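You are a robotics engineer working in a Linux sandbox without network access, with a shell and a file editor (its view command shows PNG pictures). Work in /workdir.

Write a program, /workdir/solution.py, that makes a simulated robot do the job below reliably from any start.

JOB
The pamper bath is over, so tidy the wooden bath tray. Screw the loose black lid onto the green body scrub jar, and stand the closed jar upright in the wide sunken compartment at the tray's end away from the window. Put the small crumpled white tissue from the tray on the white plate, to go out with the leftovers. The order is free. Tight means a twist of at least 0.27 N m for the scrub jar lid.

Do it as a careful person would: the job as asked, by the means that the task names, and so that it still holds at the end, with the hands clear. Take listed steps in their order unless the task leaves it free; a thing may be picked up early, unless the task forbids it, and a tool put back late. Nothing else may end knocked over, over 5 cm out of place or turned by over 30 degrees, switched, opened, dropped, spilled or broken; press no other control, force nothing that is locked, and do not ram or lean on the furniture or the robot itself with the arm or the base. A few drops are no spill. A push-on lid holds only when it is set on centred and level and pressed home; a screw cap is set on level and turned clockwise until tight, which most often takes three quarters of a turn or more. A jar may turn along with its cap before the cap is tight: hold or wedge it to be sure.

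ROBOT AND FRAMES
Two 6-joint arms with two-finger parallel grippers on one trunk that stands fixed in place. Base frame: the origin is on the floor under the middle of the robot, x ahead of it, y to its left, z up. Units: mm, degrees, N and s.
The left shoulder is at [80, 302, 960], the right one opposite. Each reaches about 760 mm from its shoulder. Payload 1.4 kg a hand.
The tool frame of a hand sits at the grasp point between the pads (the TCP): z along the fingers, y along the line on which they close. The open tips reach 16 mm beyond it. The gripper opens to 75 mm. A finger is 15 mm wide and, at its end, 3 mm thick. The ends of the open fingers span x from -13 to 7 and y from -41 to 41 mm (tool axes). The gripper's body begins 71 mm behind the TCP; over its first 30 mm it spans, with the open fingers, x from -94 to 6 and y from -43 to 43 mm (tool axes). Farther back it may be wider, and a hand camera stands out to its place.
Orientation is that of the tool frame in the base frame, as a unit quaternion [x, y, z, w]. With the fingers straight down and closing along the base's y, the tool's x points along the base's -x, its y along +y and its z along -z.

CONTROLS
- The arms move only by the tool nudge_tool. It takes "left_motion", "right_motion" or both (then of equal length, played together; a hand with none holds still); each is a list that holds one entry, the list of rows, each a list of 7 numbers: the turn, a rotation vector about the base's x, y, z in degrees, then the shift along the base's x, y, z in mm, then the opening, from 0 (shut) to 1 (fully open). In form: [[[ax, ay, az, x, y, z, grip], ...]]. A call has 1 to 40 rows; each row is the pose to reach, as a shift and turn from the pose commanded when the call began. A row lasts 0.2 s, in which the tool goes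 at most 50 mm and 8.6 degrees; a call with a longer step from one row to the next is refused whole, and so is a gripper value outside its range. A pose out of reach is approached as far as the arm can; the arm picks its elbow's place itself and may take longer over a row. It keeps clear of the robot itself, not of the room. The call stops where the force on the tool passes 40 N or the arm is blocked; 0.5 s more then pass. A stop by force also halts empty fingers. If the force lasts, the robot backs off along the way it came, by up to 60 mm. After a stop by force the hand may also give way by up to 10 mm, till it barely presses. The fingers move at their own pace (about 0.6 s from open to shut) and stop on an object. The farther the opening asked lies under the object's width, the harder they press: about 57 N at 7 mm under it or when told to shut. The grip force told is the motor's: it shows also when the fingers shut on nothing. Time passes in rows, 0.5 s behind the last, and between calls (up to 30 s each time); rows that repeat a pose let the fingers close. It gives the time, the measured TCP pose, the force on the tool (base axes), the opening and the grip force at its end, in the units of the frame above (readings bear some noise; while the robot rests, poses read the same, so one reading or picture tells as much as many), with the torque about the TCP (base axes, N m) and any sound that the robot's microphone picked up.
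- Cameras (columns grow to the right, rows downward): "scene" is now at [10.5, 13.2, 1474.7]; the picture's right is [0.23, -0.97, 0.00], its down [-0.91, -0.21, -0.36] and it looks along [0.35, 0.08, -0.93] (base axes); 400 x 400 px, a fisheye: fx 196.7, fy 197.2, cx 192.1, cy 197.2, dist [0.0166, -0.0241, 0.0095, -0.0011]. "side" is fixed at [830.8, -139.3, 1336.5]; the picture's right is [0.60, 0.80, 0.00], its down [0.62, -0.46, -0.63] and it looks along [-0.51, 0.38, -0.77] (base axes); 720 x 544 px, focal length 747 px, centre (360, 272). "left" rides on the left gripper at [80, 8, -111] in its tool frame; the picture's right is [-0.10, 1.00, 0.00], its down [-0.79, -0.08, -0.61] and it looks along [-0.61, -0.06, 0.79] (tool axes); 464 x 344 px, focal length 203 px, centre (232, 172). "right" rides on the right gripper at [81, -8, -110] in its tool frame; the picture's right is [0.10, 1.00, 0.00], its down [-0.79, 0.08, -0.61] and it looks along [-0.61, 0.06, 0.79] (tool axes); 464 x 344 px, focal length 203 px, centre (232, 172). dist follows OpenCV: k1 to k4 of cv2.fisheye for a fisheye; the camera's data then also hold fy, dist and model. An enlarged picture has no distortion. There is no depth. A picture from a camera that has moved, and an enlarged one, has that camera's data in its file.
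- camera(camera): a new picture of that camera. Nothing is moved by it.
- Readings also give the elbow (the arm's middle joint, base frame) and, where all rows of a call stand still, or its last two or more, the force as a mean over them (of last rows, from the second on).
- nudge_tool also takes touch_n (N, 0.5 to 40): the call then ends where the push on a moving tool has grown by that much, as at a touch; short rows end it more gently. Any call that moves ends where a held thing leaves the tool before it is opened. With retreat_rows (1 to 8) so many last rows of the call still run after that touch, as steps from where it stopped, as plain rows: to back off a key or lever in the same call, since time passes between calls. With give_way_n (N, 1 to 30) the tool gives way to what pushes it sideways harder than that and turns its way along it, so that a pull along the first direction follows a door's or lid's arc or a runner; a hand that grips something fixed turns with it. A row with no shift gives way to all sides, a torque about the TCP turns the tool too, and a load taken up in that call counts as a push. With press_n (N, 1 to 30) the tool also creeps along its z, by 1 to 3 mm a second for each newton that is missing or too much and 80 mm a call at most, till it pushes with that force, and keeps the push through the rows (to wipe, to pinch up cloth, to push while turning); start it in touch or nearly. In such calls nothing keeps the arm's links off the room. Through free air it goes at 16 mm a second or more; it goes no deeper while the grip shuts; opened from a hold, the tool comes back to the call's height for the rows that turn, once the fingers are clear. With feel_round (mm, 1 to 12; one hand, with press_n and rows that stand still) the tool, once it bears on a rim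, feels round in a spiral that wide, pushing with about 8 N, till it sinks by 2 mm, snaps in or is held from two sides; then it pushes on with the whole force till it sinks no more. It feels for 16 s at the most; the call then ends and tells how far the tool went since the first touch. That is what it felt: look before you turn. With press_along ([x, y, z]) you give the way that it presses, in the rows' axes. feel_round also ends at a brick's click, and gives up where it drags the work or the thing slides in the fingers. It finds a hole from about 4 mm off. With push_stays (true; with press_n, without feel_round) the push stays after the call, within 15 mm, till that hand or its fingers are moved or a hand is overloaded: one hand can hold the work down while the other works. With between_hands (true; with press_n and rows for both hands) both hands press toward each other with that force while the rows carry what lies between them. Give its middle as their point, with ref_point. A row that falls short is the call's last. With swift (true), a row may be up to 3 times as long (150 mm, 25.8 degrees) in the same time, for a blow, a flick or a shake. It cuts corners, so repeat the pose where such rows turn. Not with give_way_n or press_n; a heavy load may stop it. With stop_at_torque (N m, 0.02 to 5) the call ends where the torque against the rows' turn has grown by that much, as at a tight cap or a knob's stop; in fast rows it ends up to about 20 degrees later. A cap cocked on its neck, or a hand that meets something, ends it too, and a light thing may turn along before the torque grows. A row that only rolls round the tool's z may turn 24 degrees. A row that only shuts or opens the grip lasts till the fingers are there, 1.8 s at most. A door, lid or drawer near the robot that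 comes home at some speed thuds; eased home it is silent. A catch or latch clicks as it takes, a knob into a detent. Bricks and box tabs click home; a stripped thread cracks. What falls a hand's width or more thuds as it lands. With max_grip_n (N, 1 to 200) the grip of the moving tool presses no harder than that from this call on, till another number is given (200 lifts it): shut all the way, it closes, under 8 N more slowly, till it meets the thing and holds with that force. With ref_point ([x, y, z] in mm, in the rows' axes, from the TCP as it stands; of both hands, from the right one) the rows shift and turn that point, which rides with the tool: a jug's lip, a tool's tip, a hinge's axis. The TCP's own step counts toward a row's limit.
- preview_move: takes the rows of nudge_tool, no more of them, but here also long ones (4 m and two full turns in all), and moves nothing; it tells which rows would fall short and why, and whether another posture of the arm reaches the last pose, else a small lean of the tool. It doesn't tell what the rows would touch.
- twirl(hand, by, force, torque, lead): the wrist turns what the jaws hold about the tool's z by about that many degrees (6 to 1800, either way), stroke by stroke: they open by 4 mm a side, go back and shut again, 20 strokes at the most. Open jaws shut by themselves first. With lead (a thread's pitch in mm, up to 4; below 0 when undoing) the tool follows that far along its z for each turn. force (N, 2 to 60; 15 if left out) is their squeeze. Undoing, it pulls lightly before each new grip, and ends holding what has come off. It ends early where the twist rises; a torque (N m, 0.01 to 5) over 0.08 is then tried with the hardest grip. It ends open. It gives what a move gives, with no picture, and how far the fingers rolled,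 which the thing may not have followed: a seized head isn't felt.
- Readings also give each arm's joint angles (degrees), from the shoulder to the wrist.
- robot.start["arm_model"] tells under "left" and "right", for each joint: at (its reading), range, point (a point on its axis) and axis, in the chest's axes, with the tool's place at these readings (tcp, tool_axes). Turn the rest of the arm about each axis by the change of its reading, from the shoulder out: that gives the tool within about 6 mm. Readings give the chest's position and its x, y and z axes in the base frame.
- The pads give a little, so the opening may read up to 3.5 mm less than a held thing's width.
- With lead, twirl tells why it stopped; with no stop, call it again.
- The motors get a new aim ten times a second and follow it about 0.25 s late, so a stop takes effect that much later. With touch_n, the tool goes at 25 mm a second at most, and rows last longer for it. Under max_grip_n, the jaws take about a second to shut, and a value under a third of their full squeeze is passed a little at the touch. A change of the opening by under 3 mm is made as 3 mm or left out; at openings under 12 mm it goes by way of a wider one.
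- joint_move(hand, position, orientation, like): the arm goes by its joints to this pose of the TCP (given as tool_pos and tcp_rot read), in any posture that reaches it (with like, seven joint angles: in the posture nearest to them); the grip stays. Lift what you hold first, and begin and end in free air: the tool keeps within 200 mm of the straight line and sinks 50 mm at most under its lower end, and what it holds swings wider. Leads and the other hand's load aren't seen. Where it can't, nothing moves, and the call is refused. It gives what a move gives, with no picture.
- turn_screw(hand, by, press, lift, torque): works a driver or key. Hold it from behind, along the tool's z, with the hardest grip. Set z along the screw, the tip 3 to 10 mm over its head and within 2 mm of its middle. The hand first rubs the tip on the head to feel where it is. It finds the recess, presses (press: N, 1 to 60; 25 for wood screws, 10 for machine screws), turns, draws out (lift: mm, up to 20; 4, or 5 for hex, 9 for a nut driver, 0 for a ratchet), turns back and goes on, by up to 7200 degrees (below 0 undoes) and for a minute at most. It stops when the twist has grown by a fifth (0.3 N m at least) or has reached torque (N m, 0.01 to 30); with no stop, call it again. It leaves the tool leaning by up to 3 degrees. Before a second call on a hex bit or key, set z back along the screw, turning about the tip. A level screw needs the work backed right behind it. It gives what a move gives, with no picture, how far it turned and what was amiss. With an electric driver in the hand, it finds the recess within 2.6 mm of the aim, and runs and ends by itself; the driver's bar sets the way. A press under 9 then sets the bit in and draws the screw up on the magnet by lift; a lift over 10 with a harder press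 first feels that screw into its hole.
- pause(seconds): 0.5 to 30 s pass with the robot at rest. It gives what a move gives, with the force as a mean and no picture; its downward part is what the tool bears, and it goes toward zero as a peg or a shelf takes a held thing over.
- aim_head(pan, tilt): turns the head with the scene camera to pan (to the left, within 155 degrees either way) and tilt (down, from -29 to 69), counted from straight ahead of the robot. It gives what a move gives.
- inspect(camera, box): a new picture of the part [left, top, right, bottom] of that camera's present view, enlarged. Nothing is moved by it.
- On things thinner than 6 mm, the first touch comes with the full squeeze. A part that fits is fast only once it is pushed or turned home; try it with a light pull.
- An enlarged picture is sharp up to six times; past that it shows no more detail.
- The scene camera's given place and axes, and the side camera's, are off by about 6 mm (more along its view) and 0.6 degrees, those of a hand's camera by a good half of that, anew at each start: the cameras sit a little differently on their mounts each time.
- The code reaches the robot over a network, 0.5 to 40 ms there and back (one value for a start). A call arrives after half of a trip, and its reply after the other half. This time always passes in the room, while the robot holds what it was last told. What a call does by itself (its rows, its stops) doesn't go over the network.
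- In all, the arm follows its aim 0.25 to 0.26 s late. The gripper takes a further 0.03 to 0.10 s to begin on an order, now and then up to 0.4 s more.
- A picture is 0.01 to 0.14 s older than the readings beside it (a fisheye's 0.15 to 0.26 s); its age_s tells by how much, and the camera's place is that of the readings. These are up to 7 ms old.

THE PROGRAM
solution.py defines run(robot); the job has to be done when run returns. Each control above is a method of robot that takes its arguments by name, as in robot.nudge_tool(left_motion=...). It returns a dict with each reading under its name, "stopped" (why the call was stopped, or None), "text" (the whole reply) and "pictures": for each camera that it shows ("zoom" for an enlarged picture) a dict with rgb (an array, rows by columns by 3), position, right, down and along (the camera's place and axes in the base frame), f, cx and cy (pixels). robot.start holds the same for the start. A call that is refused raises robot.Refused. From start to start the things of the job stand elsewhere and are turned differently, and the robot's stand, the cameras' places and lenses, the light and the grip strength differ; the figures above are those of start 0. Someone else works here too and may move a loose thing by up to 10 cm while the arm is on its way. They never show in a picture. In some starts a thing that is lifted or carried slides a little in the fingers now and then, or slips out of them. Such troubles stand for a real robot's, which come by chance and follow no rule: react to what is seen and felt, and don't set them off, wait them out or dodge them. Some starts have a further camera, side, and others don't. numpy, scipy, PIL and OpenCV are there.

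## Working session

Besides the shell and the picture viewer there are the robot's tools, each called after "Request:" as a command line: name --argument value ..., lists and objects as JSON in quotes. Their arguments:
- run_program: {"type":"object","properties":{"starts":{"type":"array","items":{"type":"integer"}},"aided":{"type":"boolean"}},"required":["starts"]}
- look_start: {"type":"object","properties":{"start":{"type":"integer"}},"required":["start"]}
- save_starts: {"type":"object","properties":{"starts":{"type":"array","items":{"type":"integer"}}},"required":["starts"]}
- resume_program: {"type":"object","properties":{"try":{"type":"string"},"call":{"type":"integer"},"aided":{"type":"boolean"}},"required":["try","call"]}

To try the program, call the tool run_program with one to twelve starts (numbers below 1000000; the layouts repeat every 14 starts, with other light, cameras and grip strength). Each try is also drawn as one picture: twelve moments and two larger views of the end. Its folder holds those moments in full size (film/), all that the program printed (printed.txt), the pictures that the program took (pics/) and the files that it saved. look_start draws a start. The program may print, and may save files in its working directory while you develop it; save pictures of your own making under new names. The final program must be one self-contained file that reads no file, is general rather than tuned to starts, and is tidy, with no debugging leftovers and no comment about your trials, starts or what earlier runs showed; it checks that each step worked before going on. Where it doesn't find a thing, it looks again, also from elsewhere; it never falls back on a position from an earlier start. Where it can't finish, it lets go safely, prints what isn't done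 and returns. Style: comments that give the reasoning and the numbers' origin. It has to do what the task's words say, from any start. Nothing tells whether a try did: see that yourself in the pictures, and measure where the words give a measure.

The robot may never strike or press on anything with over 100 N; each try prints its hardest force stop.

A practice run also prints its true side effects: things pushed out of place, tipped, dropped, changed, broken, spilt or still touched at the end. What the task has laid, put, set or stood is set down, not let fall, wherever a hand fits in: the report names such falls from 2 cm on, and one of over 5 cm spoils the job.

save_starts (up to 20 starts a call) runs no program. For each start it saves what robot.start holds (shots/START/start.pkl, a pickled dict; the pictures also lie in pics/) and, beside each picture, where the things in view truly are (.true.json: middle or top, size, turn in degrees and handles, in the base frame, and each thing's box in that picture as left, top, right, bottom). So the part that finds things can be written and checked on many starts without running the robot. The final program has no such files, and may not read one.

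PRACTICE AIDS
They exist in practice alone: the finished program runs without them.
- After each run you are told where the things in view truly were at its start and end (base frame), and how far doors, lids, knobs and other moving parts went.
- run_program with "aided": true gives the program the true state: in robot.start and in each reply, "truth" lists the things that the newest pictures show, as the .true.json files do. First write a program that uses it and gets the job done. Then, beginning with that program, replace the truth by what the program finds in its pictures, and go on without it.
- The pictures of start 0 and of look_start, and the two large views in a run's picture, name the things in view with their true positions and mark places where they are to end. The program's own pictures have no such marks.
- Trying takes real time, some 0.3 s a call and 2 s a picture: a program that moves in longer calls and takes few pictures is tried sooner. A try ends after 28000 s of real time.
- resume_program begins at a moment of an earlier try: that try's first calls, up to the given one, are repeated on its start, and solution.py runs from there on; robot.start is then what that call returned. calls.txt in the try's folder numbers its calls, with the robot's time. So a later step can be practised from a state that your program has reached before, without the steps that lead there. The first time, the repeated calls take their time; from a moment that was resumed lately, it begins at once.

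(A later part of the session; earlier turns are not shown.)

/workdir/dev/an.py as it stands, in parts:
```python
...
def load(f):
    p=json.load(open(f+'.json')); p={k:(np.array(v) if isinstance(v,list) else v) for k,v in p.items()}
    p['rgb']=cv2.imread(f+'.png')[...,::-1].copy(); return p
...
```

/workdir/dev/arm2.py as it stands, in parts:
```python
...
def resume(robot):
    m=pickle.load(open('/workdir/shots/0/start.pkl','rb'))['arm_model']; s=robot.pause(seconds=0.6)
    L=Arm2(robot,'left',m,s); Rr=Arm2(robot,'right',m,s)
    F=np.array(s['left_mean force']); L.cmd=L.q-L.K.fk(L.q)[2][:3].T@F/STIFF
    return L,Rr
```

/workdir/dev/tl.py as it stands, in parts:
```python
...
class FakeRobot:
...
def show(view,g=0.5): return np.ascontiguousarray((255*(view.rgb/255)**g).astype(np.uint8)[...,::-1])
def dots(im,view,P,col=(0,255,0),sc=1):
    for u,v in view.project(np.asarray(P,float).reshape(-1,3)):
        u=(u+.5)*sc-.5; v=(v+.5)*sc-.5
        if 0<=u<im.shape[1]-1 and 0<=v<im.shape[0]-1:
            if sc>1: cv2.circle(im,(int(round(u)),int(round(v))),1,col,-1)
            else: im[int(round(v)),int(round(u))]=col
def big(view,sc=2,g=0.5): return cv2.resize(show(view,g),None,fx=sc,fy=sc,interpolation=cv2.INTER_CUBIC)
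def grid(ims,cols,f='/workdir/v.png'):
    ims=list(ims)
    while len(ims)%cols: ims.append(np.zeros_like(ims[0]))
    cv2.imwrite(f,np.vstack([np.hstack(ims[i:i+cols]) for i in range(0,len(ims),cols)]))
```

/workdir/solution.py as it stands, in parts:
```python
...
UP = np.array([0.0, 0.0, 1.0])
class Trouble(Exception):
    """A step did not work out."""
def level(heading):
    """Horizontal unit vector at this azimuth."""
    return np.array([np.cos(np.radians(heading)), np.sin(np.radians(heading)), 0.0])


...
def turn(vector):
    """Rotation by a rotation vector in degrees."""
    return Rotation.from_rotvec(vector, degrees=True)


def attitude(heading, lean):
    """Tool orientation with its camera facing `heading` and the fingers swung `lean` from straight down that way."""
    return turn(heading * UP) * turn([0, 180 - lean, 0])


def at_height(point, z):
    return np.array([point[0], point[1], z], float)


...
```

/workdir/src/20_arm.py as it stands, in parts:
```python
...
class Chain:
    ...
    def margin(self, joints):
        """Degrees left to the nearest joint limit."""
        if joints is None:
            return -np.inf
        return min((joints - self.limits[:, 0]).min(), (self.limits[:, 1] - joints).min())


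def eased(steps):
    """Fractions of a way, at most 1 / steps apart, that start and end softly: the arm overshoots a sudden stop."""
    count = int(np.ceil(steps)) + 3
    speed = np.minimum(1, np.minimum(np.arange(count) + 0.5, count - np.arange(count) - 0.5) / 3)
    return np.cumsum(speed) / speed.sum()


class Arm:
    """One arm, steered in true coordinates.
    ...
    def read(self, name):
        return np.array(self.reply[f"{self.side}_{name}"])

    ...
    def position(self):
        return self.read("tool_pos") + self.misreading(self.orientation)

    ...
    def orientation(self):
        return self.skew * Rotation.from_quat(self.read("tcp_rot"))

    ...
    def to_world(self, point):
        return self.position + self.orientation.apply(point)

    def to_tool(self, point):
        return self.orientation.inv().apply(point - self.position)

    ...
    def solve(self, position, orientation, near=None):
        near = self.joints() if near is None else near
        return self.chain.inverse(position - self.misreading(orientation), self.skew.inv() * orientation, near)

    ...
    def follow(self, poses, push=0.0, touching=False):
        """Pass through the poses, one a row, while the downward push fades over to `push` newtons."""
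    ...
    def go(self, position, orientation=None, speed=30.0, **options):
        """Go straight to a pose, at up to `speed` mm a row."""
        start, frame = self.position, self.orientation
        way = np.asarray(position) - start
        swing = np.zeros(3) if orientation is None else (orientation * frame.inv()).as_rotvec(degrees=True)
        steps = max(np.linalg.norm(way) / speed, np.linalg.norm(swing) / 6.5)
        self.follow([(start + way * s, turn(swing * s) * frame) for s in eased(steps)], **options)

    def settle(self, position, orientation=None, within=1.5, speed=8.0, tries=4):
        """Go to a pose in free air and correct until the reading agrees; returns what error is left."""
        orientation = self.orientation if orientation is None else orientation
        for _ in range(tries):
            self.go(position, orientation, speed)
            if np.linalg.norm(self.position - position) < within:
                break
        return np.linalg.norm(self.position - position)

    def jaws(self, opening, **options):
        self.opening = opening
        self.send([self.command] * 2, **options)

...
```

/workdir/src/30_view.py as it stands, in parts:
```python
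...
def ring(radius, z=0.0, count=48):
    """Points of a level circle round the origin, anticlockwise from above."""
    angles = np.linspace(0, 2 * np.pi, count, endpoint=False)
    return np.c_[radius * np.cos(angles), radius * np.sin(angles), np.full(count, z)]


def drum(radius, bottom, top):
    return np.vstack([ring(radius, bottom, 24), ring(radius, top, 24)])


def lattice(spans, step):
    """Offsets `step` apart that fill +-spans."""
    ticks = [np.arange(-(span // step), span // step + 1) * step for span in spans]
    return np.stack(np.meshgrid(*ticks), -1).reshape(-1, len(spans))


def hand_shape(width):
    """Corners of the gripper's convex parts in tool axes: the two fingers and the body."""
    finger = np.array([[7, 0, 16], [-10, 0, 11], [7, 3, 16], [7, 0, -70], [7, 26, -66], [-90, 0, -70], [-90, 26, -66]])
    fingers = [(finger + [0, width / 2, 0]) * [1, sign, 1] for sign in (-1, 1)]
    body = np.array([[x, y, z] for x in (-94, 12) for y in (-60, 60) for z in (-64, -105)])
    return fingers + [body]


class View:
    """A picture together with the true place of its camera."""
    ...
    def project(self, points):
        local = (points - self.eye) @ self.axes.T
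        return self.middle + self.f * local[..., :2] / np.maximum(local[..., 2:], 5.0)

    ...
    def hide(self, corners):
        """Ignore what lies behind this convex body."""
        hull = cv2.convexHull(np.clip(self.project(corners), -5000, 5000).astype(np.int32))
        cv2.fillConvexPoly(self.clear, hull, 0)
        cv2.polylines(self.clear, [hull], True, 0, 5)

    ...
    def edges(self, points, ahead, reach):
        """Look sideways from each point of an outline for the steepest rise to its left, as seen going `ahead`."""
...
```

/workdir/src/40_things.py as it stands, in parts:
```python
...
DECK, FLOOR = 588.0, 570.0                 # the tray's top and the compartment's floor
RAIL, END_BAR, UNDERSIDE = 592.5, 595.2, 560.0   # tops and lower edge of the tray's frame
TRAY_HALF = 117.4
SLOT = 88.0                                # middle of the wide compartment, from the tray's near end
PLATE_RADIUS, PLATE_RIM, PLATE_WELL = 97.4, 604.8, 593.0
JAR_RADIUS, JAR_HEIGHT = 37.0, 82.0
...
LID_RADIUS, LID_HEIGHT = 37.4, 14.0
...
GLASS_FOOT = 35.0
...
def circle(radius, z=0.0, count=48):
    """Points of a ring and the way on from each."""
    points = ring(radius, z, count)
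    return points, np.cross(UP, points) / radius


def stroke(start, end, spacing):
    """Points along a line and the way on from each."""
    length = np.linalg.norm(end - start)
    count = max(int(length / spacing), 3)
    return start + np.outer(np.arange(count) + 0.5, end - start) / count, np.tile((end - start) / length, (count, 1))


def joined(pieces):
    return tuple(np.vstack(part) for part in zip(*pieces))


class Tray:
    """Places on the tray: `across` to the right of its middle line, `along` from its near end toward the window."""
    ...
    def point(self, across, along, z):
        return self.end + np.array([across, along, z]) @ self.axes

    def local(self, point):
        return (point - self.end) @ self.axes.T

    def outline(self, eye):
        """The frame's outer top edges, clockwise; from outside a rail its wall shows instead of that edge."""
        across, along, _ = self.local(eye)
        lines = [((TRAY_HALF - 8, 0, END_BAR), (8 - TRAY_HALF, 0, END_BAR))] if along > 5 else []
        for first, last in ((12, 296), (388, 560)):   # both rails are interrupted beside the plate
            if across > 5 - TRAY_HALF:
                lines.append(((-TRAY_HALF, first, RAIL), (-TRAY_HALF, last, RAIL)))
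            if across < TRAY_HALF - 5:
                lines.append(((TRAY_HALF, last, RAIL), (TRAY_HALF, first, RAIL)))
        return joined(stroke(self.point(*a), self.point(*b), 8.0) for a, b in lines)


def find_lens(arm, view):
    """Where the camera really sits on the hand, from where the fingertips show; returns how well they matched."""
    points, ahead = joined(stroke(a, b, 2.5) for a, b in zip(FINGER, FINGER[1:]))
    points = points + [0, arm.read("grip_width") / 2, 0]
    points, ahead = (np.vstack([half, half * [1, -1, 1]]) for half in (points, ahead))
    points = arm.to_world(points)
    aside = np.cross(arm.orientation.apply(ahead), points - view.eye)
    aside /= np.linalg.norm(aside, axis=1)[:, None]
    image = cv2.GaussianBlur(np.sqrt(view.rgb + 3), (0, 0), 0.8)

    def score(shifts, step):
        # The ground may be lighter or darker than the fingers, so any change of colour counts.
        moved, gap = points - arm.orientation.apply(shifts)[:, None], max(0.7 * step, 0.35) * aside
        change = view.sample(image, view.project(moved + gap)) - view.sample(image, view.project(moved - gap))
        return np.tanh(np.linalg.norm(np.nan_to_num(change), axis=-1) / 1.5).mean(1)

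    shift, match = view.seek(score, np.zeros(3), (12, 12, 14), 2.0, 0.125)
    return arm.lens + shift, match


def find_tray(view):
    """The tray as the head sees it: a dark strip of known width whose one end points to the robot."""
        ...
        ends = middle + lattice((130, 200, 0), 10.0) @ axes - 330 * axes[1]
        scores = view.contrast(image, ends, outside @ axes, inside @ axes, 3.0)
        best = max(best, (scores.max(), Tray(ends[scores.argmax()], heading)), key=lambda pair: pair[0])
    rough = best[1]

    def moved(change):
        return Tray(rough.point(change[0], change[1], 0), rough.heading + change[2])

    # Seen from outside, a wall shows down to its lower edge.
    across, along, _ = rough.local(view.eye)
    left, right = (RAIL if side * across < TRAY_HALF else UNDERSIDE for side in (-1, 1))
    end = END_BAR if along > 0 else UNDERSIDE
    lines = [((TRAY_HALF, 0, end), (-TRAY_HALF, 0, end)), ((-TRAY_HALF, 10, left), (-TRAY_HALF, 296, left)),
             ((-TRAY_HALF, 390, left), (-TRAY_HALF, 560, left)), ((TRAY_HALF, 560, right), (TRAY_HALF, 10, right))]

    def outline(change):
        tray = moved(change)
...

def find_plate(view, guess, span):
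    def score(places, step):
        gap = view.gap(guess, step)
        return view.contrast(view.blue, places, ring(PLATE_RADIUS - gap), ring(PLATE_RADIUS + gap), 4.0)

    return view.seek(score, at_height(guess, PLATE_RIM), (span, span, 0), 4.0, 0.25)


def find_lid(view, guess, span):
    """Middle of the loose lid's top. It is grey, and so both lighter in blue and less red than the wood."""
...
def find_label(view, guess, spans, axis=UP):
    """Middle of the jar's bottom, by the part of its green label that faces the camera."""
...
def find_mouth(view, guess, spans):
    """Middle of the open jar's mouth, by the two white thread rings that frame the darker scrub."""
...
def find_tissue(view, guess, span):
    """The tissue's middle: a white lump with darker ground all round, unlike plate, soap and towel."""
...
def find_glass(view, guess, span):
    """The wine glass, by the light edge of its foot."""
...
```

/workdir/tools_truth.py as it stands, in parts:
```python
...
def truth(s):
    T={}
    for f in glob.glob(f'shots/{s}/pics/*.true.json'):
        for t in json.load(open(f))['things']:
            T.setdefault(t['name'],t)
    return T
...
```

```bash
cd /workdir && python3 - <<'E'
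s=open('src/40_things.py').read()
a=s.index("    def outline(self, eye):"); b=s.index("def find_lens")
s=s[:a]+'''    def outline(self, eye):
        """The frame's outer edges, clockwise. From well outside, a wall's foot shows instead, so that side is left out."""
        across, along, z = self.local(eye)
        overhang, lines = 0.28 * (z - RAIL), []
        if along > -overhang:
            end = END_BAR if along > 0 else END_FOOT
            lines.append(((TRAY_HALF - 8, 0, end), (8 - TRAY_HALF, 0, end)))
        for first, last in ((12, 296), (388, 560)):   # both rails are interrupted beside the plate
            if across > -TRAY_HALF - overhang:
                lines.append(((-TRAY_HALF, first, RAIL), (-TRAY_HALF, last, RAIL)))
            if across < TRAY_HALF + overhang:
                lines.append(((TRAY_HALF, last, RAIL), (TRAY_HALF, first, RAIL)))
        return joined(stroke(self.point(*a), self.point(*b), 8.0) for a, b in lines)


'''+s[b:]
s=s.replace("RAIL, END_BAR, UNDERSIDE = 592.5, 595.2, 560.0   # tops and lower edge of the tray's frame","RAIL, END_BAR, END_FOOT = 592.5, 595.2, 574.0   # the frame: top of its sides, top and foot of its end")
a=s.index("    # Seen from outside, a wall shows"); b=s.index("def find_plate")
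s=s[:a]+'''    points, ahead = rough.outline(view.eye)

    def outline(change):
        swing = turn(change[2] * UP)
        return moved(change).end + swing.apply(points - rough.end), swing.apply(ahead)

    return moved(view.fit(outline, np.zeros(3), np.array([20, 20, 3.0]), 8)[0]), best[0]


'''+s[b:]
open('src/40_things.py','w').write(s)
s=open('src/20_arm.py').read()
s=s.replace('''    def settle(self''','''    def sweep(self, pivot, degrees, pace=6.0, **options):
        """Turn the tool about the upright through `pivot`, by `pace` degrees a row."""
        arm, frame = self.position - pivot, self.orientation
        swings = [turn(degrees * share * UP) for share in eased(abs(degrees) / pace)]
        self.follow([(pivot + swing.apply(arm), swing * frame) for swing in swings], **options)

    def settle(self''')
open('src/20_arm.py','w').write(s)
E
cat > src/50_bench.py <<'E'


# ---------------------------------------------------------------- looking and planning

PARKS = {"left": np.array([260.0, 520, 880]), "right": np.array([330.0, -300, 850])}   # out of the head's sight line
CLOSE_UP = (116, 20, 348, 192)    # the part of a hand's picture round and before the fingertips
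CRUISE = 770.0                    # TCP height at which a carried jar clears everything but the glass


def hand_cloud(width):
    """Points that fill the hand, its camera and the wrist, in tool axes."""
    camera = np.array([[x, y, z] for x in (74, 110) for y in (-26, 26) for z in (-138, -102)])
    wrist = drum(36, -250, -100)[::3] + [-45, 0, 0]
    shares = np.linspace(0, 1, 7)[:, None, None, None]
    parts = [part + shares * (part[:, None] - part) for part in hand_shape(width) + [camera, wrist]]
    return np.unique(np.vstack([part.reshape(-1, 3) for part in parts]).round(), axis=0)


def distance(points, posts):
    """Least distance of the points from upright cylinders (middle, radius, bottom, top); negative inside."""
    least = np.inf
    for middle, radius, bottom, top in posts:
        out = np.linalg.norm(points[:, :2] - middle[:2], axis=1) - radius
        over = np.maximum(points[:, 2] - top, bottom - points[:, 2])
        gaps = np.where(np.maximum(out, over) < 0, np.maximum(out, over), np.hypot(out.clip(0), over.clip(0)))
        least = min(least, gaps.min())
    return least


class Bench:
    """The robot at the tray, and where it has seen the things."""

    def __init__(self, robot):
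        self.robot = robot
        self.left, self.right = Arm(robot, "left"), Arm(robot, "right")
        self.tray = self.plate = self.glass = None
        self.jar = self.lid = self.tissue = None    # the jar's bottom, the lid's top, the tissue's middle

    def park(self, arm):
        if arm.position[2] < CRUISE - 10:
            arm.go(at_height(arm.position, CRUISE))
        if np.linalg.norm(arm.position - PARKS[arm.side]) > 30:
            arm.go(PARKS[arm.side], attitude(20, 0))

    def travel(self, arm, position, orientation, height=CRUISE, speed=25.0):
        """Up, across and down to a pose."""
        height = max(height, position[2])
        if arm.position[2] < height - 15:
            arm.go(at_height(arm.position, height), speed=speed)
        arm.go(at_height(position, height), orientation, speed)
        if position[2] < height:
            arm.go(position, orientation, speed / 2)

    def head_view(self, pan, tilt):
        self.robot.aim_head(pan=pan, tilt=tilt)
        return View(self.robot.inspect(camera="scene", box=[120, 120, 270, 270])["pictures"]["zoom"])

    def survey(self):
        """Look over the whole tray with the head, the arms out of the way."""
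        self.park(self.right)
        self.park(self.left)
        for pan, tilt in ((22, 59), (0, 59), (42, 59), (20, 45), (-25, 59)):
            view = self.head_view(pan, tilt)
            tray, tray_match = find_tray(view)
            plate, plate_match = find_plate(view, tray.point(0, 350, 0), 200)
            if tray_match > 0.5 and plate_match > 0.6:
                break
        else:
            raise Trouble("the tray with its plate is not in sight")
        self.tray, self.plate = tray, plate
        self.glass = find_glass(view, tray.point(0, 500, 0), 120)[0]
        self.tissue = sure(find_tissue(view, tray.point(0, 450, 0), 160), 0.55)
        self.jar = sure(find_label(view, tray.point(0, 200, DECK), (170, 170, 0)), 0.35)
        if self.jar is not None:
            view.hide(self.jar + drum(JAR_RADIUS, 0, JAR_HEIGHT))   # the scrub is a grey disc too
        self.lid = sure(find_lid(view, tray.point(0, 200, 0), 170), 0.5)
        return view

    def look(self, arm, box=None):
        """A picture of the hand's camera, with the hand itself blanked out."""
        if box:
            picture = self.robot.inspect(camera=arm.side, box=[int(edge) for edge in box])["pictures"]["zoom"]
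        else:
            picture = self.robot.camera(camera=arm.side)["pictures"][arm.side]
        return self.seen(arm, picture)

    def seen(self, arm, picture):
        view = View(picture, arm)
        for part in hand_shape(arm.read("grip_width")):
            view.hide(arm.to_world(part))
        return view

    def calibrate(self, arm):
        """Find the camera's true place on the hand; the ground behind the fingertips must differ from them."""
        for _ in range(3):
            picture = self.robot.inspect(camera=arm.side, box=[150, 100, 314, 222])["pictures"]["zoom"]
            lens, match = find_lens(arm, View(picture, arm))
            if match > 0.7:
                arm.lens = lens
                return
            arm.go(arm.position + [30, 0, 0], turn(20 * UP) * arm.orientation)
        raise Trouble(f"the {arm.side} camera does not make out its fingertips")

    def register(self, arm, hidden=(), first=False):
        """Correct the arm's readings by laying the outlines of tray and plate on its picture, which is returned."""
        picture = self.robot.camera(camera=arm.side)["pictures"][arm.side]
        view, tcp = self.seen(arm, picture), arm.position
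        for corners in hidden:
            view.hide(corners)
        rails, (rim, round_rim) = self.tray.outline(view.eye), circle(PLATE_RADIUS, count=64)

        def outline(change):
            # Moving the things the opposite way is the same as moving the camera.
            points, ahead = joined([rails, (self.plate + rim + [*change[6:], 0], round_rim)])
            back = turn(-change[:3])
            return tcp + back.apply(points - tcp - change[3:6]), back.apply(ahead)

        match = 0
        if not first:
            change, match = view.fit(outline, np.zeros(8), np.repeat([1.2, 4, 1.0], [3, 3, 2]), 8)
        if match < 0.75:
            spread = np.repeat([3, 10, 5.0 if first else 1.5], [3, 3, 2])
            fits = [view.fit(outline, np.r_[tilt, np.zeros(6)], spread, 16) for tilt in lattice((4, 4), 4)]
            change, match = max(fits, key=lambda fit: fit[1])
        if match < 0.55:
            raise Trouble(f"the {arm.side} camera does not make out the tray")
        arm.correct(change[:3], change[3:6])
        if first:
            self.plate = self.plate + [*change[6:], 0]
        return self.seen(arm, picture)

    def posts(self):
        """Plate and glass as upright cylinders."""
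        return [(self.plate, PLATE_RADIUS, DECK, PLATE_RIM + 5), (self.glass, GLASS_FOOT, DECK, DECK + 5),
                (self.glass, 8, DECK, 700), (self.glass, 47, 680, 806)]

    def clearance(self, points, posts):
        """Least distance of the points from the tray's rails and the posts."""
        across, _, z = self.tray.local(points).T
        rails = np.hypot((np.abs(np.abs(across) - TRAY_HALF + 7) - 7).clip(0), (z - END_BAR).clip(0))
        return min(rails.min(), distance(points, posts))

    def reach(self, arm, position, orientation):
        """Degrees left to the arm's joint limits in this pose."""
        return arm.chain.margin(arm.solve(position, orientation, arm.chain.at))


def sure(finding, enough):
    place, match = finding
    return place if match >= enough else None
E
cat > src/60_jar.py <<'E'


# ---------------------------------------------------------------- the jar

NECK_GRIP = 3.0        # TCP over the rim: the pads then lie on the neck and miss the wider body
SLOT_ACROSS = 15.0     # a little right of the middle, where the right hand can come alongside


class JarJob:
    def __init__(self, bench):
        self.bench, self.left, self.right = bench, bench.left, bench.right
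        self.lid_in_hand = None     # middle of the lid's top, in tool axes
        self.lean = 12.0

    @property
    def slot(self):
        return self.bench.tray.point(SLOT_ACROSS, SLOT, FLOOR)

    def jar_body(self):
        return self.bench.jar + drum(JAR_RADIUS + 3, 0, JAR_HEIGHT + 3)

    def see_mouth(self, span):
        """Look down on the open jar and update its place."""
        bench = self.bench
        bench.register(self.left, [self.jar_body()])
        view = bench.look(self.left, CLOSE_UP)
        mouth, match = find_mouth(view, bench.jar + JAR_HEIGHT * UP, (span, span, 0))
        if match < 0.45:
            raise Trouble("the jar is not where it was")
        bench.jar = mouth - JAR_HEIGHT * UP

    def take_jar(self):
        bench, left = self.bench, self.left
        frame = attitude(bench.tray.heading - 90, 5)
        left.opening = 1.0
        bench.travel(left, bench.jar + (JAR_HEIGHT + 70) * UP, frame)
        bench.register(left, first=True)
        for height, span in ((45, 30), (24, 12)):
            left.settle(bench.jar + (JAR_HEIGHT + height) * UP, frame, within=3, tries=2)
            self.see_mouth(span)
        grip = bench.jar + (JAR_HEIGHT + NECK_GRIP) * UP
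        left.settle(grip + 19 * UP, frame, within=1.2)
        left.settle(grip, frame, within=2.0, speed=5, tries=2)
        left.jaws(0.0)
        if not 62 < left.read("grip_width") < 71:
            raise Trouble("the fingers missed the jar's neck")
        self.jar_in_hand = left.to_tool(bench.jar)
        self.jar_axis = left.orientation.inv().apply(UP)

    def move_jar(self):
        bench, left = self.bench, self.left
        frame = attitude(bench.tray.heading - 90, 5)
        left.go(left.position + 25 * UP, frame, speed=8)
        bench.look(left)
        hover = self.slot - frame.apply(self.jar_in_hand) + 38 * UP
        left.go(hover, frame, speed=12)
        bench.register(left, [left.to_world(self.jar_in_hand) + drum(JAR_RADIUS + 5, 0, JAR_HEIGHT + 3)])
        left.settle(hover - 8 * UP, frame, within=2.5)
        left.go(hover - 34 * UP, frame, speed=6)
        bench.look(left)
        left.go(hover - 39 * UP, frame, speed=2, push=2.0)
        bench.jar = at_height(left.to_world(self.jar_in_hand), FLOOR)
        left.jaws(1.0)
        left.go(left.position + 40 * UP, frame, speed=8)
        self.see_mouth(12)

    def take_lid(self):
        bench, left = self.bench, self.left
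        heading = 10
        for self.lean in (12, 15, 18, 21, 24):
            frame = attitude(heading, self.lean)
            if bench.reach(left, bench.lid + 15 * level(heading) + 10 * UP, frame) > 2:
                break
        back = -28 * level(heading)
        bench.travel(left, bench.lid + back + 85 * UP, frame, height=700)
        for height in (45, 26):
            bench.register(left, [self.jar_body()])
            bench.lid = sure(find_lid(bench.look(left, CLOSE_UP), bench.lid, 30), 0.45)
            left.settle(bench.lid + back + height * UP, frame, within=2, tries=2)
        grip = at_height(bench.lid, DECK + 19)
        left.settle(grip + back, frame, within=1.5, speed=5)
        bench.look(left)
        left.go(grip + level(heading), frame, speed=4, touching=True)
        left.jaws(0.0)
        bench.look(left)
        if not 70 < left.read("grip_width") < 74.6:
            raise Trouble("the fingers missed the lid")
        self.lid_in_hand = left.to_tool(bench.lid) * [1, 0, 1]
        left.go(left.position + 30 * UP, frame, speed=8)
        bench.look(left, CLOSE_UP)

    def put_lid(self):
        bench, left = self.bench, self.left
        heading = 62
        frame = attitude(heading, self.lean)
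        on_rim = bench.jar + (JAR_HEIGHT + LID_HEIGHT) * UP - frame.apply(self.lid_in_hand)
        bench.travel(left, on_rim + 25 * UP + 45 * level(heading), frame, height=700, speed=15)
        bench.register(left, [self.jar_body(), left.to_world(self.lid_in_hand) + drum(42, -16, 2)])
        bench.look(left, CLOSE_UP)
        left.settle(on_rim + 10 * UP, frame)
        bench.look(left)
        bench.look(left, CLOSE_UP)
        left.go(on_rim, frame, speed=3)
        left.go(on_rim - 4 * UP, frame, speed=2, push=6.0)
        bench.look(left, CLOSE_UP)
E
cat > dev/dbg.py <<'E'


# ================= development only =================
import pickle, sys, traceback
np.set_printoptions(precision=1, suppress=True, linewidth=200)
class Spy:
    def __init__(s, robot):
        s.r, s.start, s.Refused, s.n, s.truth, s.shots = robot, robot.start, robot.Refused, 0, {}, []
        s.note(robot.start)
    def note(s, rep):
        for t in rep.get('truth') or []: s.truth[t['name']] = t
    def __getattr__(s, name):
        if name.startswith('__'): raise AttributeError(name)
        f = getattr(s.r, name)
        def call(**kw):
            rep = f(**kw); s.n += 1; s.note(rep); s.last = rep
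            if rep.get('stopped'): print('   STOP', name, rep['stopped'])
            for line in rep['text'].split('\n'):
                if any(w in line.lower() for w in ('sound', 'heard', 'thud', 'click', 'crack', 'slid', 'slip')): print('   TEXT', s.n, line[:200])
            return rep
        return call
SPY = None; BENCH = None; SHOTS = []
def true_tray():
    c = np.array(SPY.truth["bath tray's end compartment"]['top']); k = round((c[0] - 368) / 35.36)
    return Tray(np.array([589.8 + 35.36 * k, 320.8 - 35.36 * k, 0]) - 402.8 * level(45), 45)
def tru(name):
    t = SPY.truth.get(name)
    return 'n/a' if not t or "bath tray's end compartment" not in SPY.truth else f"{true_tray().local(np.array(t['centre']))} t{t['tilt']} y{t['yaw']:.0f}"
def loc(p): return None if p is None or BENCH.tray is None else BENCH.tray.local(p)
def armtxt(A): return f"{A.side[0].upper()} {loc(A.position)} h{A.heading:.0f} w{A.read('grip_width'):.1f} F{A.read('ft_force')} Tz{A.read('ft_torque')[2]:.2f}"
_look = Bench.seen
def seen(self, arm, picture):
    v = _look(self, arm, picture)
    if not SHOTS or SHOTS[-1]['picture'] is not picture:
        SHOTS.append(dict(picture=picture, n=SPY.n, where=sys._getframe(2).f_code.co_name))
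        if VERBOSE: print(f"  [{len(SHOTS)-1}] {SHOTS[-1]['where']}", armtxt(arm), '| jar', tru('body scrub jar'), 'lid', tru('scrub jar lid'))
    SHOTS[-1].update(arm={k: x for k, x in arm.__dict__.items() if k not in ('robot', 'reply')}, reply={k: x for k, x in arm.reply.items() if k != 'pictures'}, truth=dict(SPY.truth), bench={k: x for k, x in self.__dict__.items() if k in ('plate', 'jar', 'lid', 'tissue', 'glass')}, tray=(self.tray.end, self.tray.heading))
    SHOTS[-1]['arm'].pop('chain')
    return v
Bench.seen = seen
_cor = Arm.correct
def correct(self, r, s):
    _cor(self, r, s)
    if VERBOSE: print('     corr', r, s, 'skew', self.skew.as_rotvec(degrees=True), f"m{sys._getframe(1).f_locals.get('match', 0):.2f}")
Arm.correct = correct
def wrapfind(name):
    f = globals()[name]
    def g(*a, **k):
        r = f(*a, **k)
        if VERBOSE and BENCH.tray is not None: print('     ' + name, loc(r[0]), f'{r[1]:.2f}')
        return r
    globals()[name] = g
for _n in ('find_mouth', 'find_lid', 'find_label', 'find_tissue'): wrapfind(_n)
def plain(o): return {k: (('tray', v.end, v.heading) if isinstance(v, Tray) else {a: b for a, b in v.items() if a != 'pictures'} if k == 'reply' else v) for k, v in o.__dict__.items() if k not in ('robot', 'left', 'right', 'bench', 'chain')}
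def drive(robot, steps, resume=None):
    global SPY, BENCH
    base = 0
    if resume:
        state = pickle.load(open(f'/workdir/runs/{resume[0]}/{resume[1]}.pkl', 'rb')); base = state['n']
        SPY = Spy(robot); SPY.start = state['start']; SPY.n = base; SPY.truth = state['truth']
    else: SPY = Spy(robot)
    BENCH = Bench(SPY); jobs = [JarJob(BENCH)] + ([TissueJob(BENCH)] if 'TissueJob' in globals() else [])
    objs = [BENCH, BENCH.left, BENCH.right] + jobs
    if resume:
        for o, d in zip(objs, state['objs']): o.__dict__.update({k: Tray(*v[1:]) if isinstance(v, tuple) and v and isinstance(v[0], str) else v for k, v in d.items()})
    try:
        for name, step in steps:
            step(BENCH, *jobs)
            print(f'== {name} call {SPY.n} t{SPY.last.get("time_s", 0)}', armtxt(BENCH.left), '| jar', tru('body scrub jar'), 'lid', tru('scrub jar lid'))
            pickle.dump(dict(n=SPY.n, start=SPY.start, truth=SPY.truth, objs=[plain(o) for o in objs]), open(name + '.pkl', 'wb'))
    except Exception:
        print(traceback.format_exc()[-700:]); print(armtxt(BENCH.left), armtxt(BENCH.right))
        SPY.camera(camera='left'); print('jar', tru('body scrub jar'), 'lid', tru('scrub jar lid'))
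    pickle.dump((SPY.start, SHOTS), open('shots.pkl', 'wb'))
E
cat > dev/r1.py <<'E'
VERBOSE = True
def s0(b, j):
    b.calibrate(b.left); b.calibrate(b.right); b.survey(); print('lens', b.left.lens, b.right.lens, loc(b.jar), loc(b.lid), loc(b.tissue))
def run(robot):
    drive(robot, [('survey', s0), ('take_jar', lambda b, j: j.take_jar()), ('move_jar', lambda b, j: j.move_jar()), ('take_lid', lambda b, j: j.take_lid()), ('put_lid', lambda b, j: j.put_lid())])
E
cat > build <<'E'
#!/bin/bash
# ./build -> final program; ./build rN -> development run with dev/dbg.py + dev/rN.py
cd /workdir
if [ -z "$1" ]; then cat src/*.py > solution.py; else cat src/*.py dev/dbg.py dev/$1.py > solution.py; fi
python3 -m py_compile solution.py && wc -l solution.py
E
chmod +x build; ./build r1
```

```text
880 solution.py
```

Request:
run_program --starts '[0]' --aided true

```text
start 0: the program ran to its end; ended at 80 s after 62 calls; force stops 0; side effects: scrub jar/cap is still touched; picture: runs/025_start0/film.png
truly, at the start (base frame, mm): body scrub jar middle [399.0, 214.0, 629.0], turned -152.0 degrees; bath tray's end compartment top [368.0, 99.0, 570.0], turned -45.0 degrees; crumpled tissue middle [594.0, 436.0, 604.0], turned -15.0 degrees; snack plate middle [573.0, 273.0, 598.0], turned -45.0 degrees; scrub jar lid middle [481.0, 141.0, 595.0], turned -45.0 degrees; crumpled wrapper middle [560.0, 399.0, 599.0], turned -35.0 degrees; orange slice middle [651.0, 404.0, 733.0], turned -52.0 degrees; wine glass middle [662.0, 416.0, 697.0], turned -45.0 degrees; lime slice middle [662.0, 416.0, 721.0], turned -50.0 degrees; cheese slice middle [606.0, 235.0, 606.0], turned -33.0 degrees; chocolate bar middle [621.0, 306.0, 604.0], turned -56.0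 degrees; cheese slice middle [605.0, 236.0, 602.0], turned -38.0 degrees; bath tray middle [590.0, 321.0, 580.0], turned -45.0 degrees
truly, at the end (base frame, mm): body scrub jar middle [382.0, 90.0, 611.0], turned -152.0 degrees; bath tray's end compartment top [368.0, 99.0, 570.0], turned -45.0 degrees; crumpled tissue middle [594.0, 436.0, 604.0], turned -15.0 degrees; snack plate middle [573.0, 273.0, 598.0], turned -45.0 degrees; scrub jar lid middle [382.0, 94.0, 659.0], turned 4.0 degrees; cheese slice middle [606.0, 235.0, 606.0], turned -33.0 degrees; cheese slice middle [605.0, 236.0, 602.0], turned -38.0 degrees; chocolate bar middle [621.0, 306.0, 604.0], turned -56.0 degrees; bath tray middle [590.0, 321.0, 580.0], turned -45.0 degrees; crumpled wrapper middle [560.0, 399.0, 599.0], turned -35.0 degrees; orange slice middle [651.0, 404.0, 733.0], turned -52.0 degrees; make-up cloth middle [779.0, 233.0, 647.0], its own corners [[742.0, 191.0, 594.0], [825.0, 272.0, 603.0], [813.0, 270.0, 591.0], [727.0, 193.0, 597.0]], 12% lying open; wine glass middle [662.0, 416.0, 697.0], turned -45.0 degrees; lime slice middle [662.0, 416.0, 721.0], turned -50.0 degrees; wire book rest middle [781.0, 269.0, 667.0], turned to -0.0 degrees (shut 0.0, open 35.0)
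truly, parts that move: wire book rest turns from 0 (shut) to 35 (open) degrees: -0 at the start, -0 to -0 on the way, -0 at the end
92.7 611. ] t0 y-152 lid [ 50.2 198.7 595. ] t0 y-45
     find_mouth [ 15.4  89.3 652. ] 0.77
== move_jar call 32 t0 L [ 22.1  88.5 699.8] h-45 w75.0 F[ 2.8 -2.  -2.5] Tz-0.03 | jar [ 16.3  92.7 611. ] t0 y-152 lid [ 50.2 198.7 595. ] t0 y-45
  [10] take_lid L [ 33.9 174.5 688.8] h10 w75.0 F[-4.   1.4  1.4] Tz-0.04 | jar [ 16.3  92.7 611. ] t0 y-152 lid [ 50.2 198.7 595. ] t0 y-45
     corr [ 0.3  0.2 -0. ] [0.7 0.9 2.4] skew [ 0.6 -4.1  1.3] m0.92
  [11] take_lid L [ 33.7 175.7 691.2] h10 w75.0 F[-4.   1.4  1.4] Tz-0.04 | jar [ 16.3  92.7 611. ] t0 y-152 lid [ 50.2 198.7 595. ] t0 y-45
     find_lid [ 49.7 195.  602. ] 0.75
  [12] take_lid L [ 34.1 172.2 648.1] h10 w75.0 F[-4.5  1.2  2.1] Tz-0.02 | jar [ 16.3  92.7 611. ] t0 y-152 lid [ 50.2 198.7 595. ] t0 y-45
     corr [-0.  -0.1  0.3] [ 1.   2.1 -0.4] skew [ 0.6 -4.2  1.6] m0.93
  [13] take_lid L [ 33.3 174.4 647.7] h10 w75.0 F[-4.5  1.2  2.1] Tz-0.02 | jar [ 16.3  92.7 611. ] t0 y-152 lid [ 50.2 198.7 595. ] t0 y-45
     find_lid [ 49.3 195.  602. ] 0.75
  [14] take_lid L [ 33.  172.  607.6] h10 w75.0 F[-4.4  1.9  3.4] Tz-0.03 | jar [ 16.3  92.7 611. ] t0 y-152 lid [ 50.2 198.7 595. ] t0 y-45
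  [15] take_lid L [ 50.1 194.7 607.2] h10 w73.6 F[-1.3 -0.7  2.9] Tz-0.02 | jar [ 16.3  92.7 611. ] t0 y-152 lid [ 53.7 199.4 595. ] t0 y-48
  [16] take_lid L [ 49.6 195.3 635.1] h10 w73.6 F[ 4.  -1.6 -3.5] Tz0.00 | jar [ 16.3  92.7 611. ] t0 y-152 lid [ 52.3 200.9 622. ] t0 y-47
== take_lid call 48 t0 L [ 49.6 195.3 635.1] h10 w73.6 F[ 4.  -1.6 -3.5] Tz0.00 | jar [ 16.3  92.7 611. ] t0 y-152 lid [ 52.3 200.9 622. ] t0 y-47
  [17] put_lid L [ -0.3 131.  695.4] h62 w73.6 F[-1.3  0.4  1.6] Tz-0.04 | jar [ 16.3  92.7 611. ] t0 y-152 lid [ -1.4 140.  683. ] t0 y4
     corr [ 0.3 -0.3 -0.4] [ 1.1  0.1 -0.1] skew [ 0.9 -4.5  1.1] m0.96
  [18] put_lid L [  0.5 131.9 695.3] h62 w73.6 F[-1.3  0.4  1.6] Tz-0.04 | jar [ 16.3  92.7 611. ] t0 y-152 lid [ -1.4 140.  683. ] t0 y4
  [19] put_lid L [ 14.2  89.6 680.6] h62 w73.6 F[ 2.6 -1.2 -0.7] Tz0.04 | jar [ 16.3  92.7 611. ] t0 y-152 lid [ 13.4  95.5 667. ] t1 y5
  [20] put_lid L [ 14.2  89.6 680.6] h62 w73.6 F[ 2.6 -1.2 -0.7] Tz0.04 | jar [ 16.3  92.7 611. ] t0 y-152 lid [ 13.4  95.5 667. ] t1 y5
  [21] put_lid L [ 14.4  89.7 671.4] h62 w73.6 F[-2.6  1.6 11.8] Tz-0.02 | jar [ 16.3  92.7 611. ] t0 y-152 lid [ 13.4  95.5 659. ] t0 y4
== put_lid call 62 t0 L [ 14.4  89.7 671.4] h62 w73.6 F[-2.6  1.6 11.8] Tz-0.02 | jar [ 16.3  92.7 611. ] t0 y-152 lid [ 13.4  95.5 659. ] t0 y4
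```

```bash
cd /workdir && head -30 runs/025_start0/printed.txt | cut -c1-170; cat >> dev/tl.py <<'E'
def shots(run):
    st,S=pickle.load(open(f'/workdir/runs/{run}/shots.pkl','rb')); return st,S
def shot(st,S,i):
    d=S[i]; A=Arm(FakeRobot(st),d['arm']['side']); A.__dict__.update(d['arm']); A.reply=d['reply']; v=View(d['picture'],A)
    for part in hand_shape(A.read('grip_width')): v.hide(A.to_world(part))
    tray=Tray(*d['tray']); T=d['truth']; c=np.array(T["bath tray's end compartment"]['top']); k=round((c[0]-368)/35.36)
    tt=Tray(np.array([589.8+35.36*k,320.8-35.36*k,0])-402.8*level(45),45)
    return A,v,tray,d['bench'],(lambda n: tray.point(*tt.local(np.array(T[n]['centre']))))
E
cat > dev/sv.py <<'E'
from tl import *
# sv.py run cols i j k ... : shows shots with the tray outline
st,S=shots(sys.argv[1]); ims=[]
for i in map(int,sys.argv[3:]):
    A,v,tray,b,tru=shot(st,S,i); im=show(v); dots(im,v,tray.outline(v.eye)[0]); dots(im,v,b['plate']+ring(PLATE_RADIUS))
    im=cv2.resize(im,(464,344)); cv2.putText(im,f"{i} {S[i]['where']}",(3,12),0,.45,(0,255,255)); ims.append(im)
grid(ims,int(sys.argv[2]))
E
cd dev; python3 sv.py 025_start0 4 0 3 5 6 7 8 12 15 16 17 18 19 20 21
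```

```text
     find_tissue [-81.4 481.5 604. ] 0.79
     find_label [-59.5 192.2 588. ] 0.57
     find_lid [ 48.8 197.7 602. ] 0.80
lens [  85.1   10.8 -116.9] [  76.7   -7.6 -112.3] [-59.5 192.2 588. ] [ 48.8 197.7 602. ] [-81.4 481.5 604. ]
== survey call 6 t0 L [-361.5  314.1  877.8] h20 w75.0 F[-3.2 -4.1 -1.5] Tz0.01 | jar [-59.4 192.4 629. ] t0 y-152 lid [ 50.2 198.7 595. ] t0 y-45
  [0] take_jar L [-58.1 192.7 739.5] h-45 w75.0 F[0.  0.3 1.9] Tz-0.03 | jar [-59.4 192.4 629. ] t0 y-152 lid [ 50.2 198.7 595. ] t0 y-45
     corr [ 0.9 -3.7  1.6] [-16.5  -0.7   1.2] skew [ 0.9 -3.7  1.6] m0.97
  [1] see_mouth L [-58.3 191.  715.6] h-45 w75.0 F[-3.6 -0.4  1.8] Tz0.05 | jar [-59.4 192.4 629. ] t0 y-152 lid [ 50.2 198.7 595. ] t0 y-45
     corr [ 0.4  0.  -0.3] [-0.3 -1.   0.3] skew [ 1.2 -3.7  1.3] m0.95
  [2] see_mouth L [-57.9 190.  715.9] h-45 w75.0 F[-3.6 -0.4  1.8] Tz0.05 | jar [-59.4 192.4 629. ] t0 y-152 lid [ 50.2 198.7 595. ] t0 y-45
     find_mouth [-59.9 188.7 670. ] 0.73
  [3] see_mouth L [-60.7 188.8 694.1] h-45 w75.0 F[-2.8 -0.1  1.1] Tz-0.02 | jar [-59.4 192.4 629. ] t0 y-152 lid [ 50.2 198.7 595. ] t0 y-45
     corr [ 0.1  0.1 -0.1] [-0.   0.4  0. ] skew [ 1.4 -3.7  1.2] m0.95
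  [4] see_mouth L [-61.  189.1 694.1] h-45 w75.0 F[-2.8 -0.1  1.1] Tz-0.02 | jar [-59.4 192.4 629. ] t0 y-152 lid [ 50.2 198.7 595. ] t0 y-45
     find_mouth [-59.9 188.7 670. ] 0.77
== take_jar call 20 t27.1 L [-60.  188.2 673.1] h-45 w66.8 F[-3.3  0.6  2.5] Tz0.02 | jar [-59.4 192.4 629. ] t0 y-152 lid [ 50.2 198.7 595. ] t0 y-45
  [5] move_jar L [-62.5 186.  693. ] h-45 w66.8 F[ 2.6 -1.1 -5.6] Tz0.07 | jar [-62.2 191.  648. ] t0 y-152 lid [ 50.2 198.7 595. ] t0 y-45
  [6] move_jar L [ 11.2  86.8 689.5] h-45 w66.8 F[-2.6  3.1 -1.7] Tz-0.04 | jar [ 12.7  89.1 644. ] t1 y-152 lid [ 50.2 198.7 595. ] t0 y-45
     corr [-0.7 -0.7 -0.1] [-1.5 -1.7 -2.5] skew [ 0.6 -4.3  1.2] m0.93
  [7] move_jar L [ 15.8  87.8 659.3] h-45 w66.8 F[-3.   2.3 -0.5] Tz0.04 | jar [ 17.  92. 616.] t0 y-152 lid [ 50.2 198.7 595. ] t0 y-45
  [8] see_mouth L [ 21.2  88.7 699.5] h-45 w75.0 F[ 2.8 -2.  -2.5] Tz-0.03 | jar [ 16.3  92.7 611. ] t0 y-152 lid [ 50.2 198.7 595. ] t0 y-45
     corr [-0.3  0.   0.1] [ 0.5 -0.7  0.2] skew [ 0.3 -4.3  1.4] m0.95
  [9] see_mouth L [ 22.1  88.5 699.8] h-45 w75.0 F[ 2.8 -2.  -2.5] Tz-0.03 | jar [ 16.3  92.7 611. ] t0 y-152 lid [ 50.2 198.7 595. ] t0 y-45
     find_mouth [ 15.4  89.3 652. ] 0.77
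== move_jar call 32 t0 L [ 22.1  88.5 699.8] h-45 w75.0 F[ 2.8 -2.  -2.5] Tz-0.03 | jar [ 16.3  92.7 611. ] t0 y-152 lid [ 50.2 198.7 595. ] t0 y-45
  [10] take_lid L [ 33.9 174.5 688.8] h10 w75.0 F[-4.   1.4  1.4] Tz-0.04 | jar [ 16.3  92.7 611. ] t0 y-152 lid [ 50.2 198.7 595. ] t0 y-45
     corr [ 0.3  0.2 -0. ] [0.7 0.9 2.4] skew [ 0.6 -4.1  1.3] m0.92
  [11] take_lid L [ 33.7 175.7 691.2] h10 w75.0 F[-4.   1.4  1.4] Tz-0.04 | jar [ 16.3  92.7 611. ] t0 y-152 lid [ 50.2 198.7 595. ] t0 y-45
     find_lid [ 49.7 195.  602. ] 0.75
  [12] take_lid L [ 34.1 172.2 648.1] h10 w75.0 F[-4.5  1.2  2.1] Tz-0.02 | jar [ 16.3  92.7 611. ] t0 y-152 lid [ 50.2 198.7 595. ] t0 y-45
```

View /workdir/v.png

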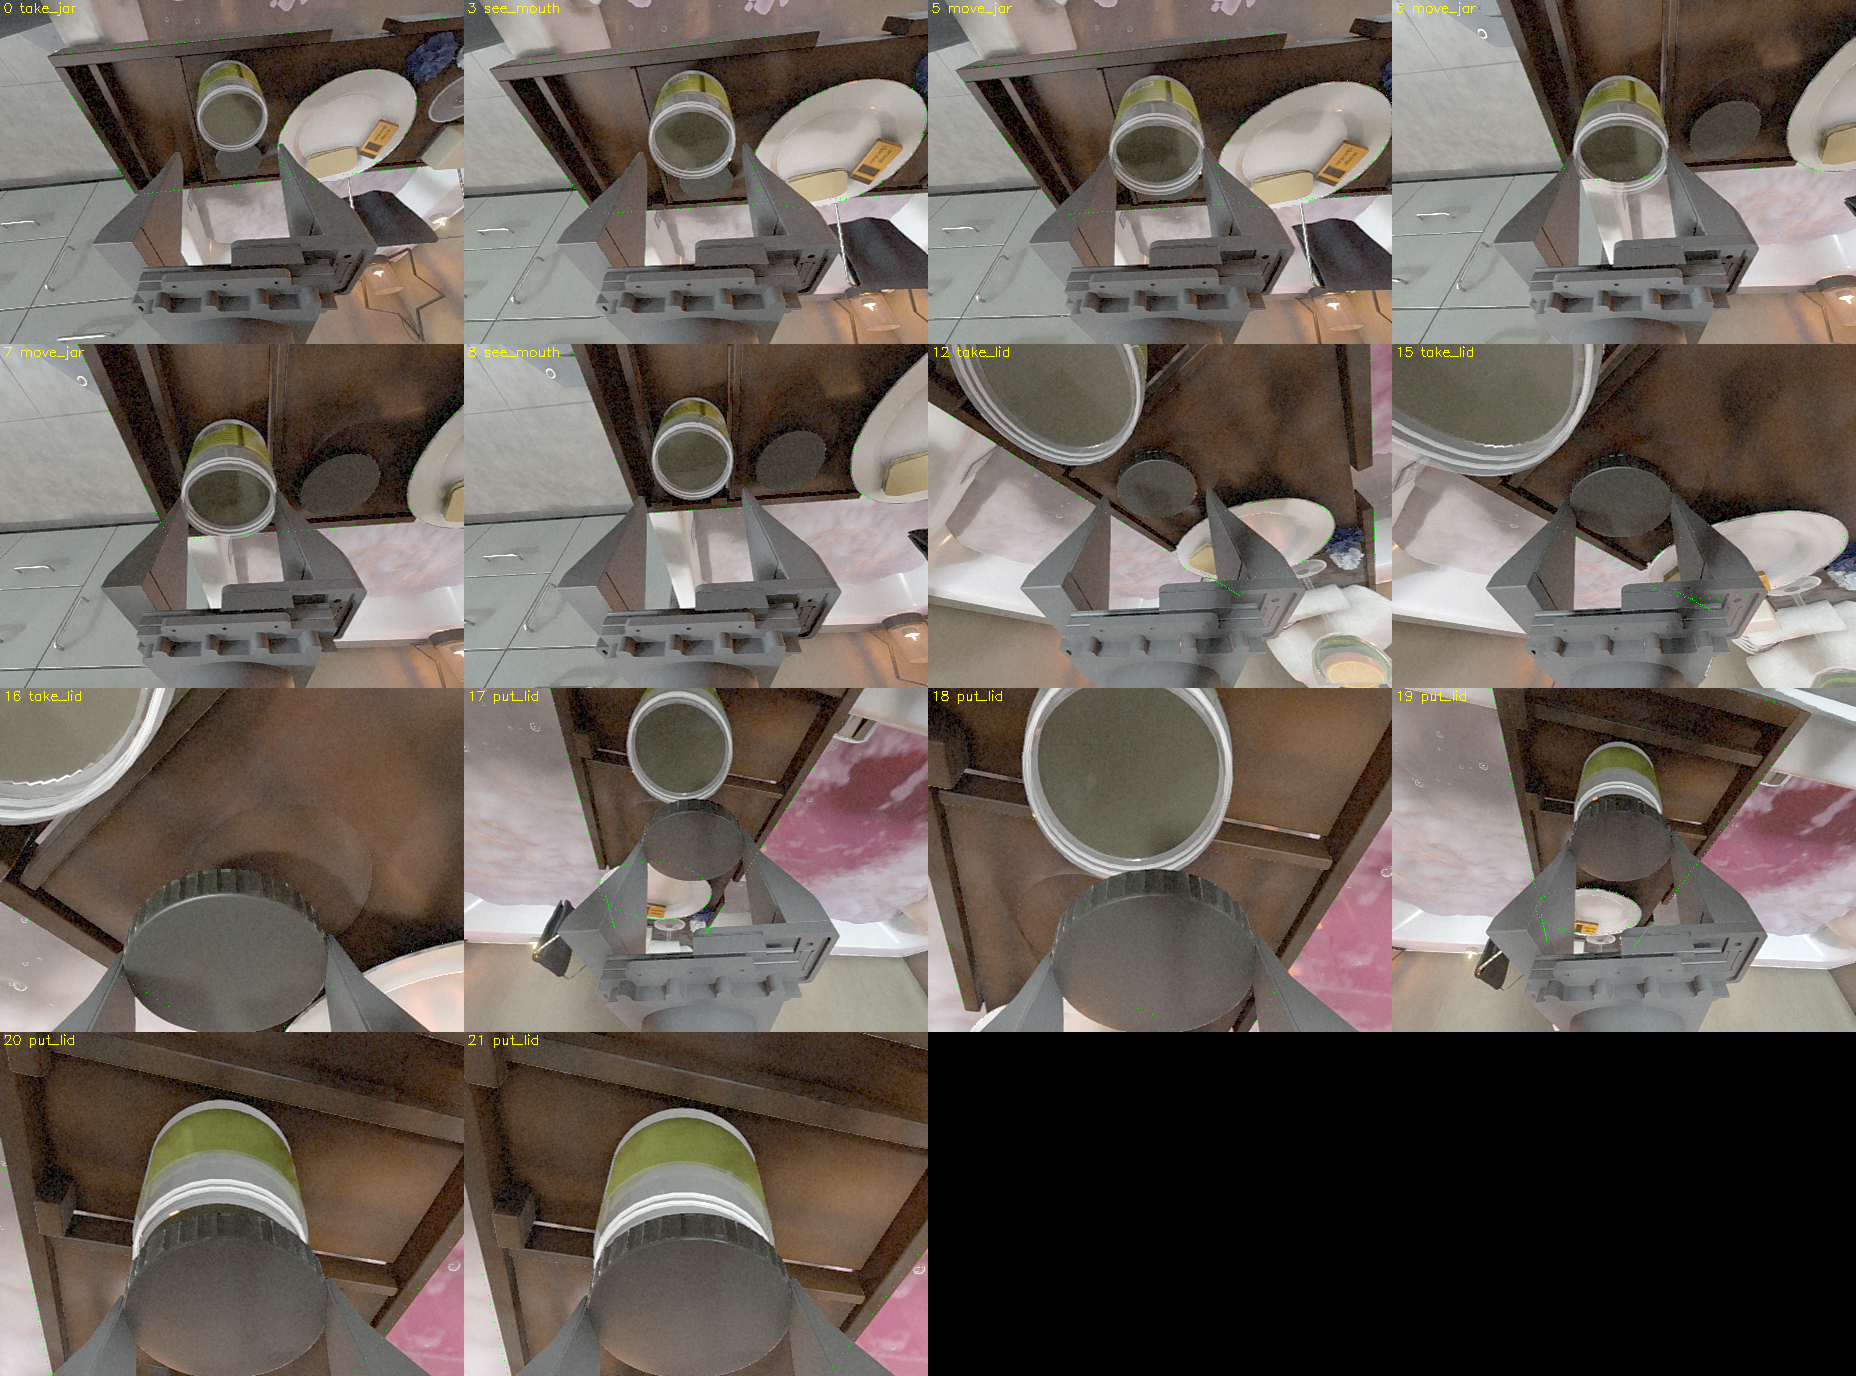

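```bash
cd /workdir/dev && python3 - <<'E'
from tl import *
st,S=shots('025_start0'); ims=[]
for i in (0,3,6):
    A,v,tray,b,tru=shot(st,S,i)
    P,T=tray.outline(v.eye); f,l,s=v.edges(P,T,4); r=((v.project(P)-f)*l).sum(1)
    print(i,'plate',tray.local(b['plate']),tray.local(tru('snack plate')),'end',r[:27],sep='\n')
    im=big(v,3); dots(im,v,P,sc=3); dots(im,v,b['plate']+ring(PLATE_RADIUS),sc=3); ims.append(im[:660,:700])
grid(ims,3)
E
```

```text
0
plate
[ 22.4 354.4 604.8]
[ 21.9 357.1 598. ]
end
[ 3.7  0.2  0.2  0.2 -0.2 -0.1  0.  -0.   0.2  0.3  0.   0.   0.1  0.1  0.1  0.1  0.1  0.2  0.   0.  -0.1 -0.2 -0.2 -0.2 -0.4 -0.4 -0. ]
3
plate
[ 22.4 354.4 604.8]
[ 21.9 357.1 598. ]
end
[ 3.7  3.7  3.7  0.3  0.2  0.2  0.  -3.8  0.1  0.   0.1  0.1  0.1  0.1  0.2  0.1  0.1  0.2  0.1  0.  -0.1 -0.2 -0.3 -0.3 -0.3 -0.4  0.1]
6
plate
[ 22.4 354.4 604.8]
[ 21.9 357.1 598. ]
end
[ 3.7  3.7  3.7  3.7  3.7 -0.1 -0.1 -0.1 -0.  -0.1 -0.1 -0.1 -0.1  0.   0.1  0.1  0.1  0.2  0.1  0.2 -0.  -0.1 -0.3  0.1  3.7  3.7  3.7]
```

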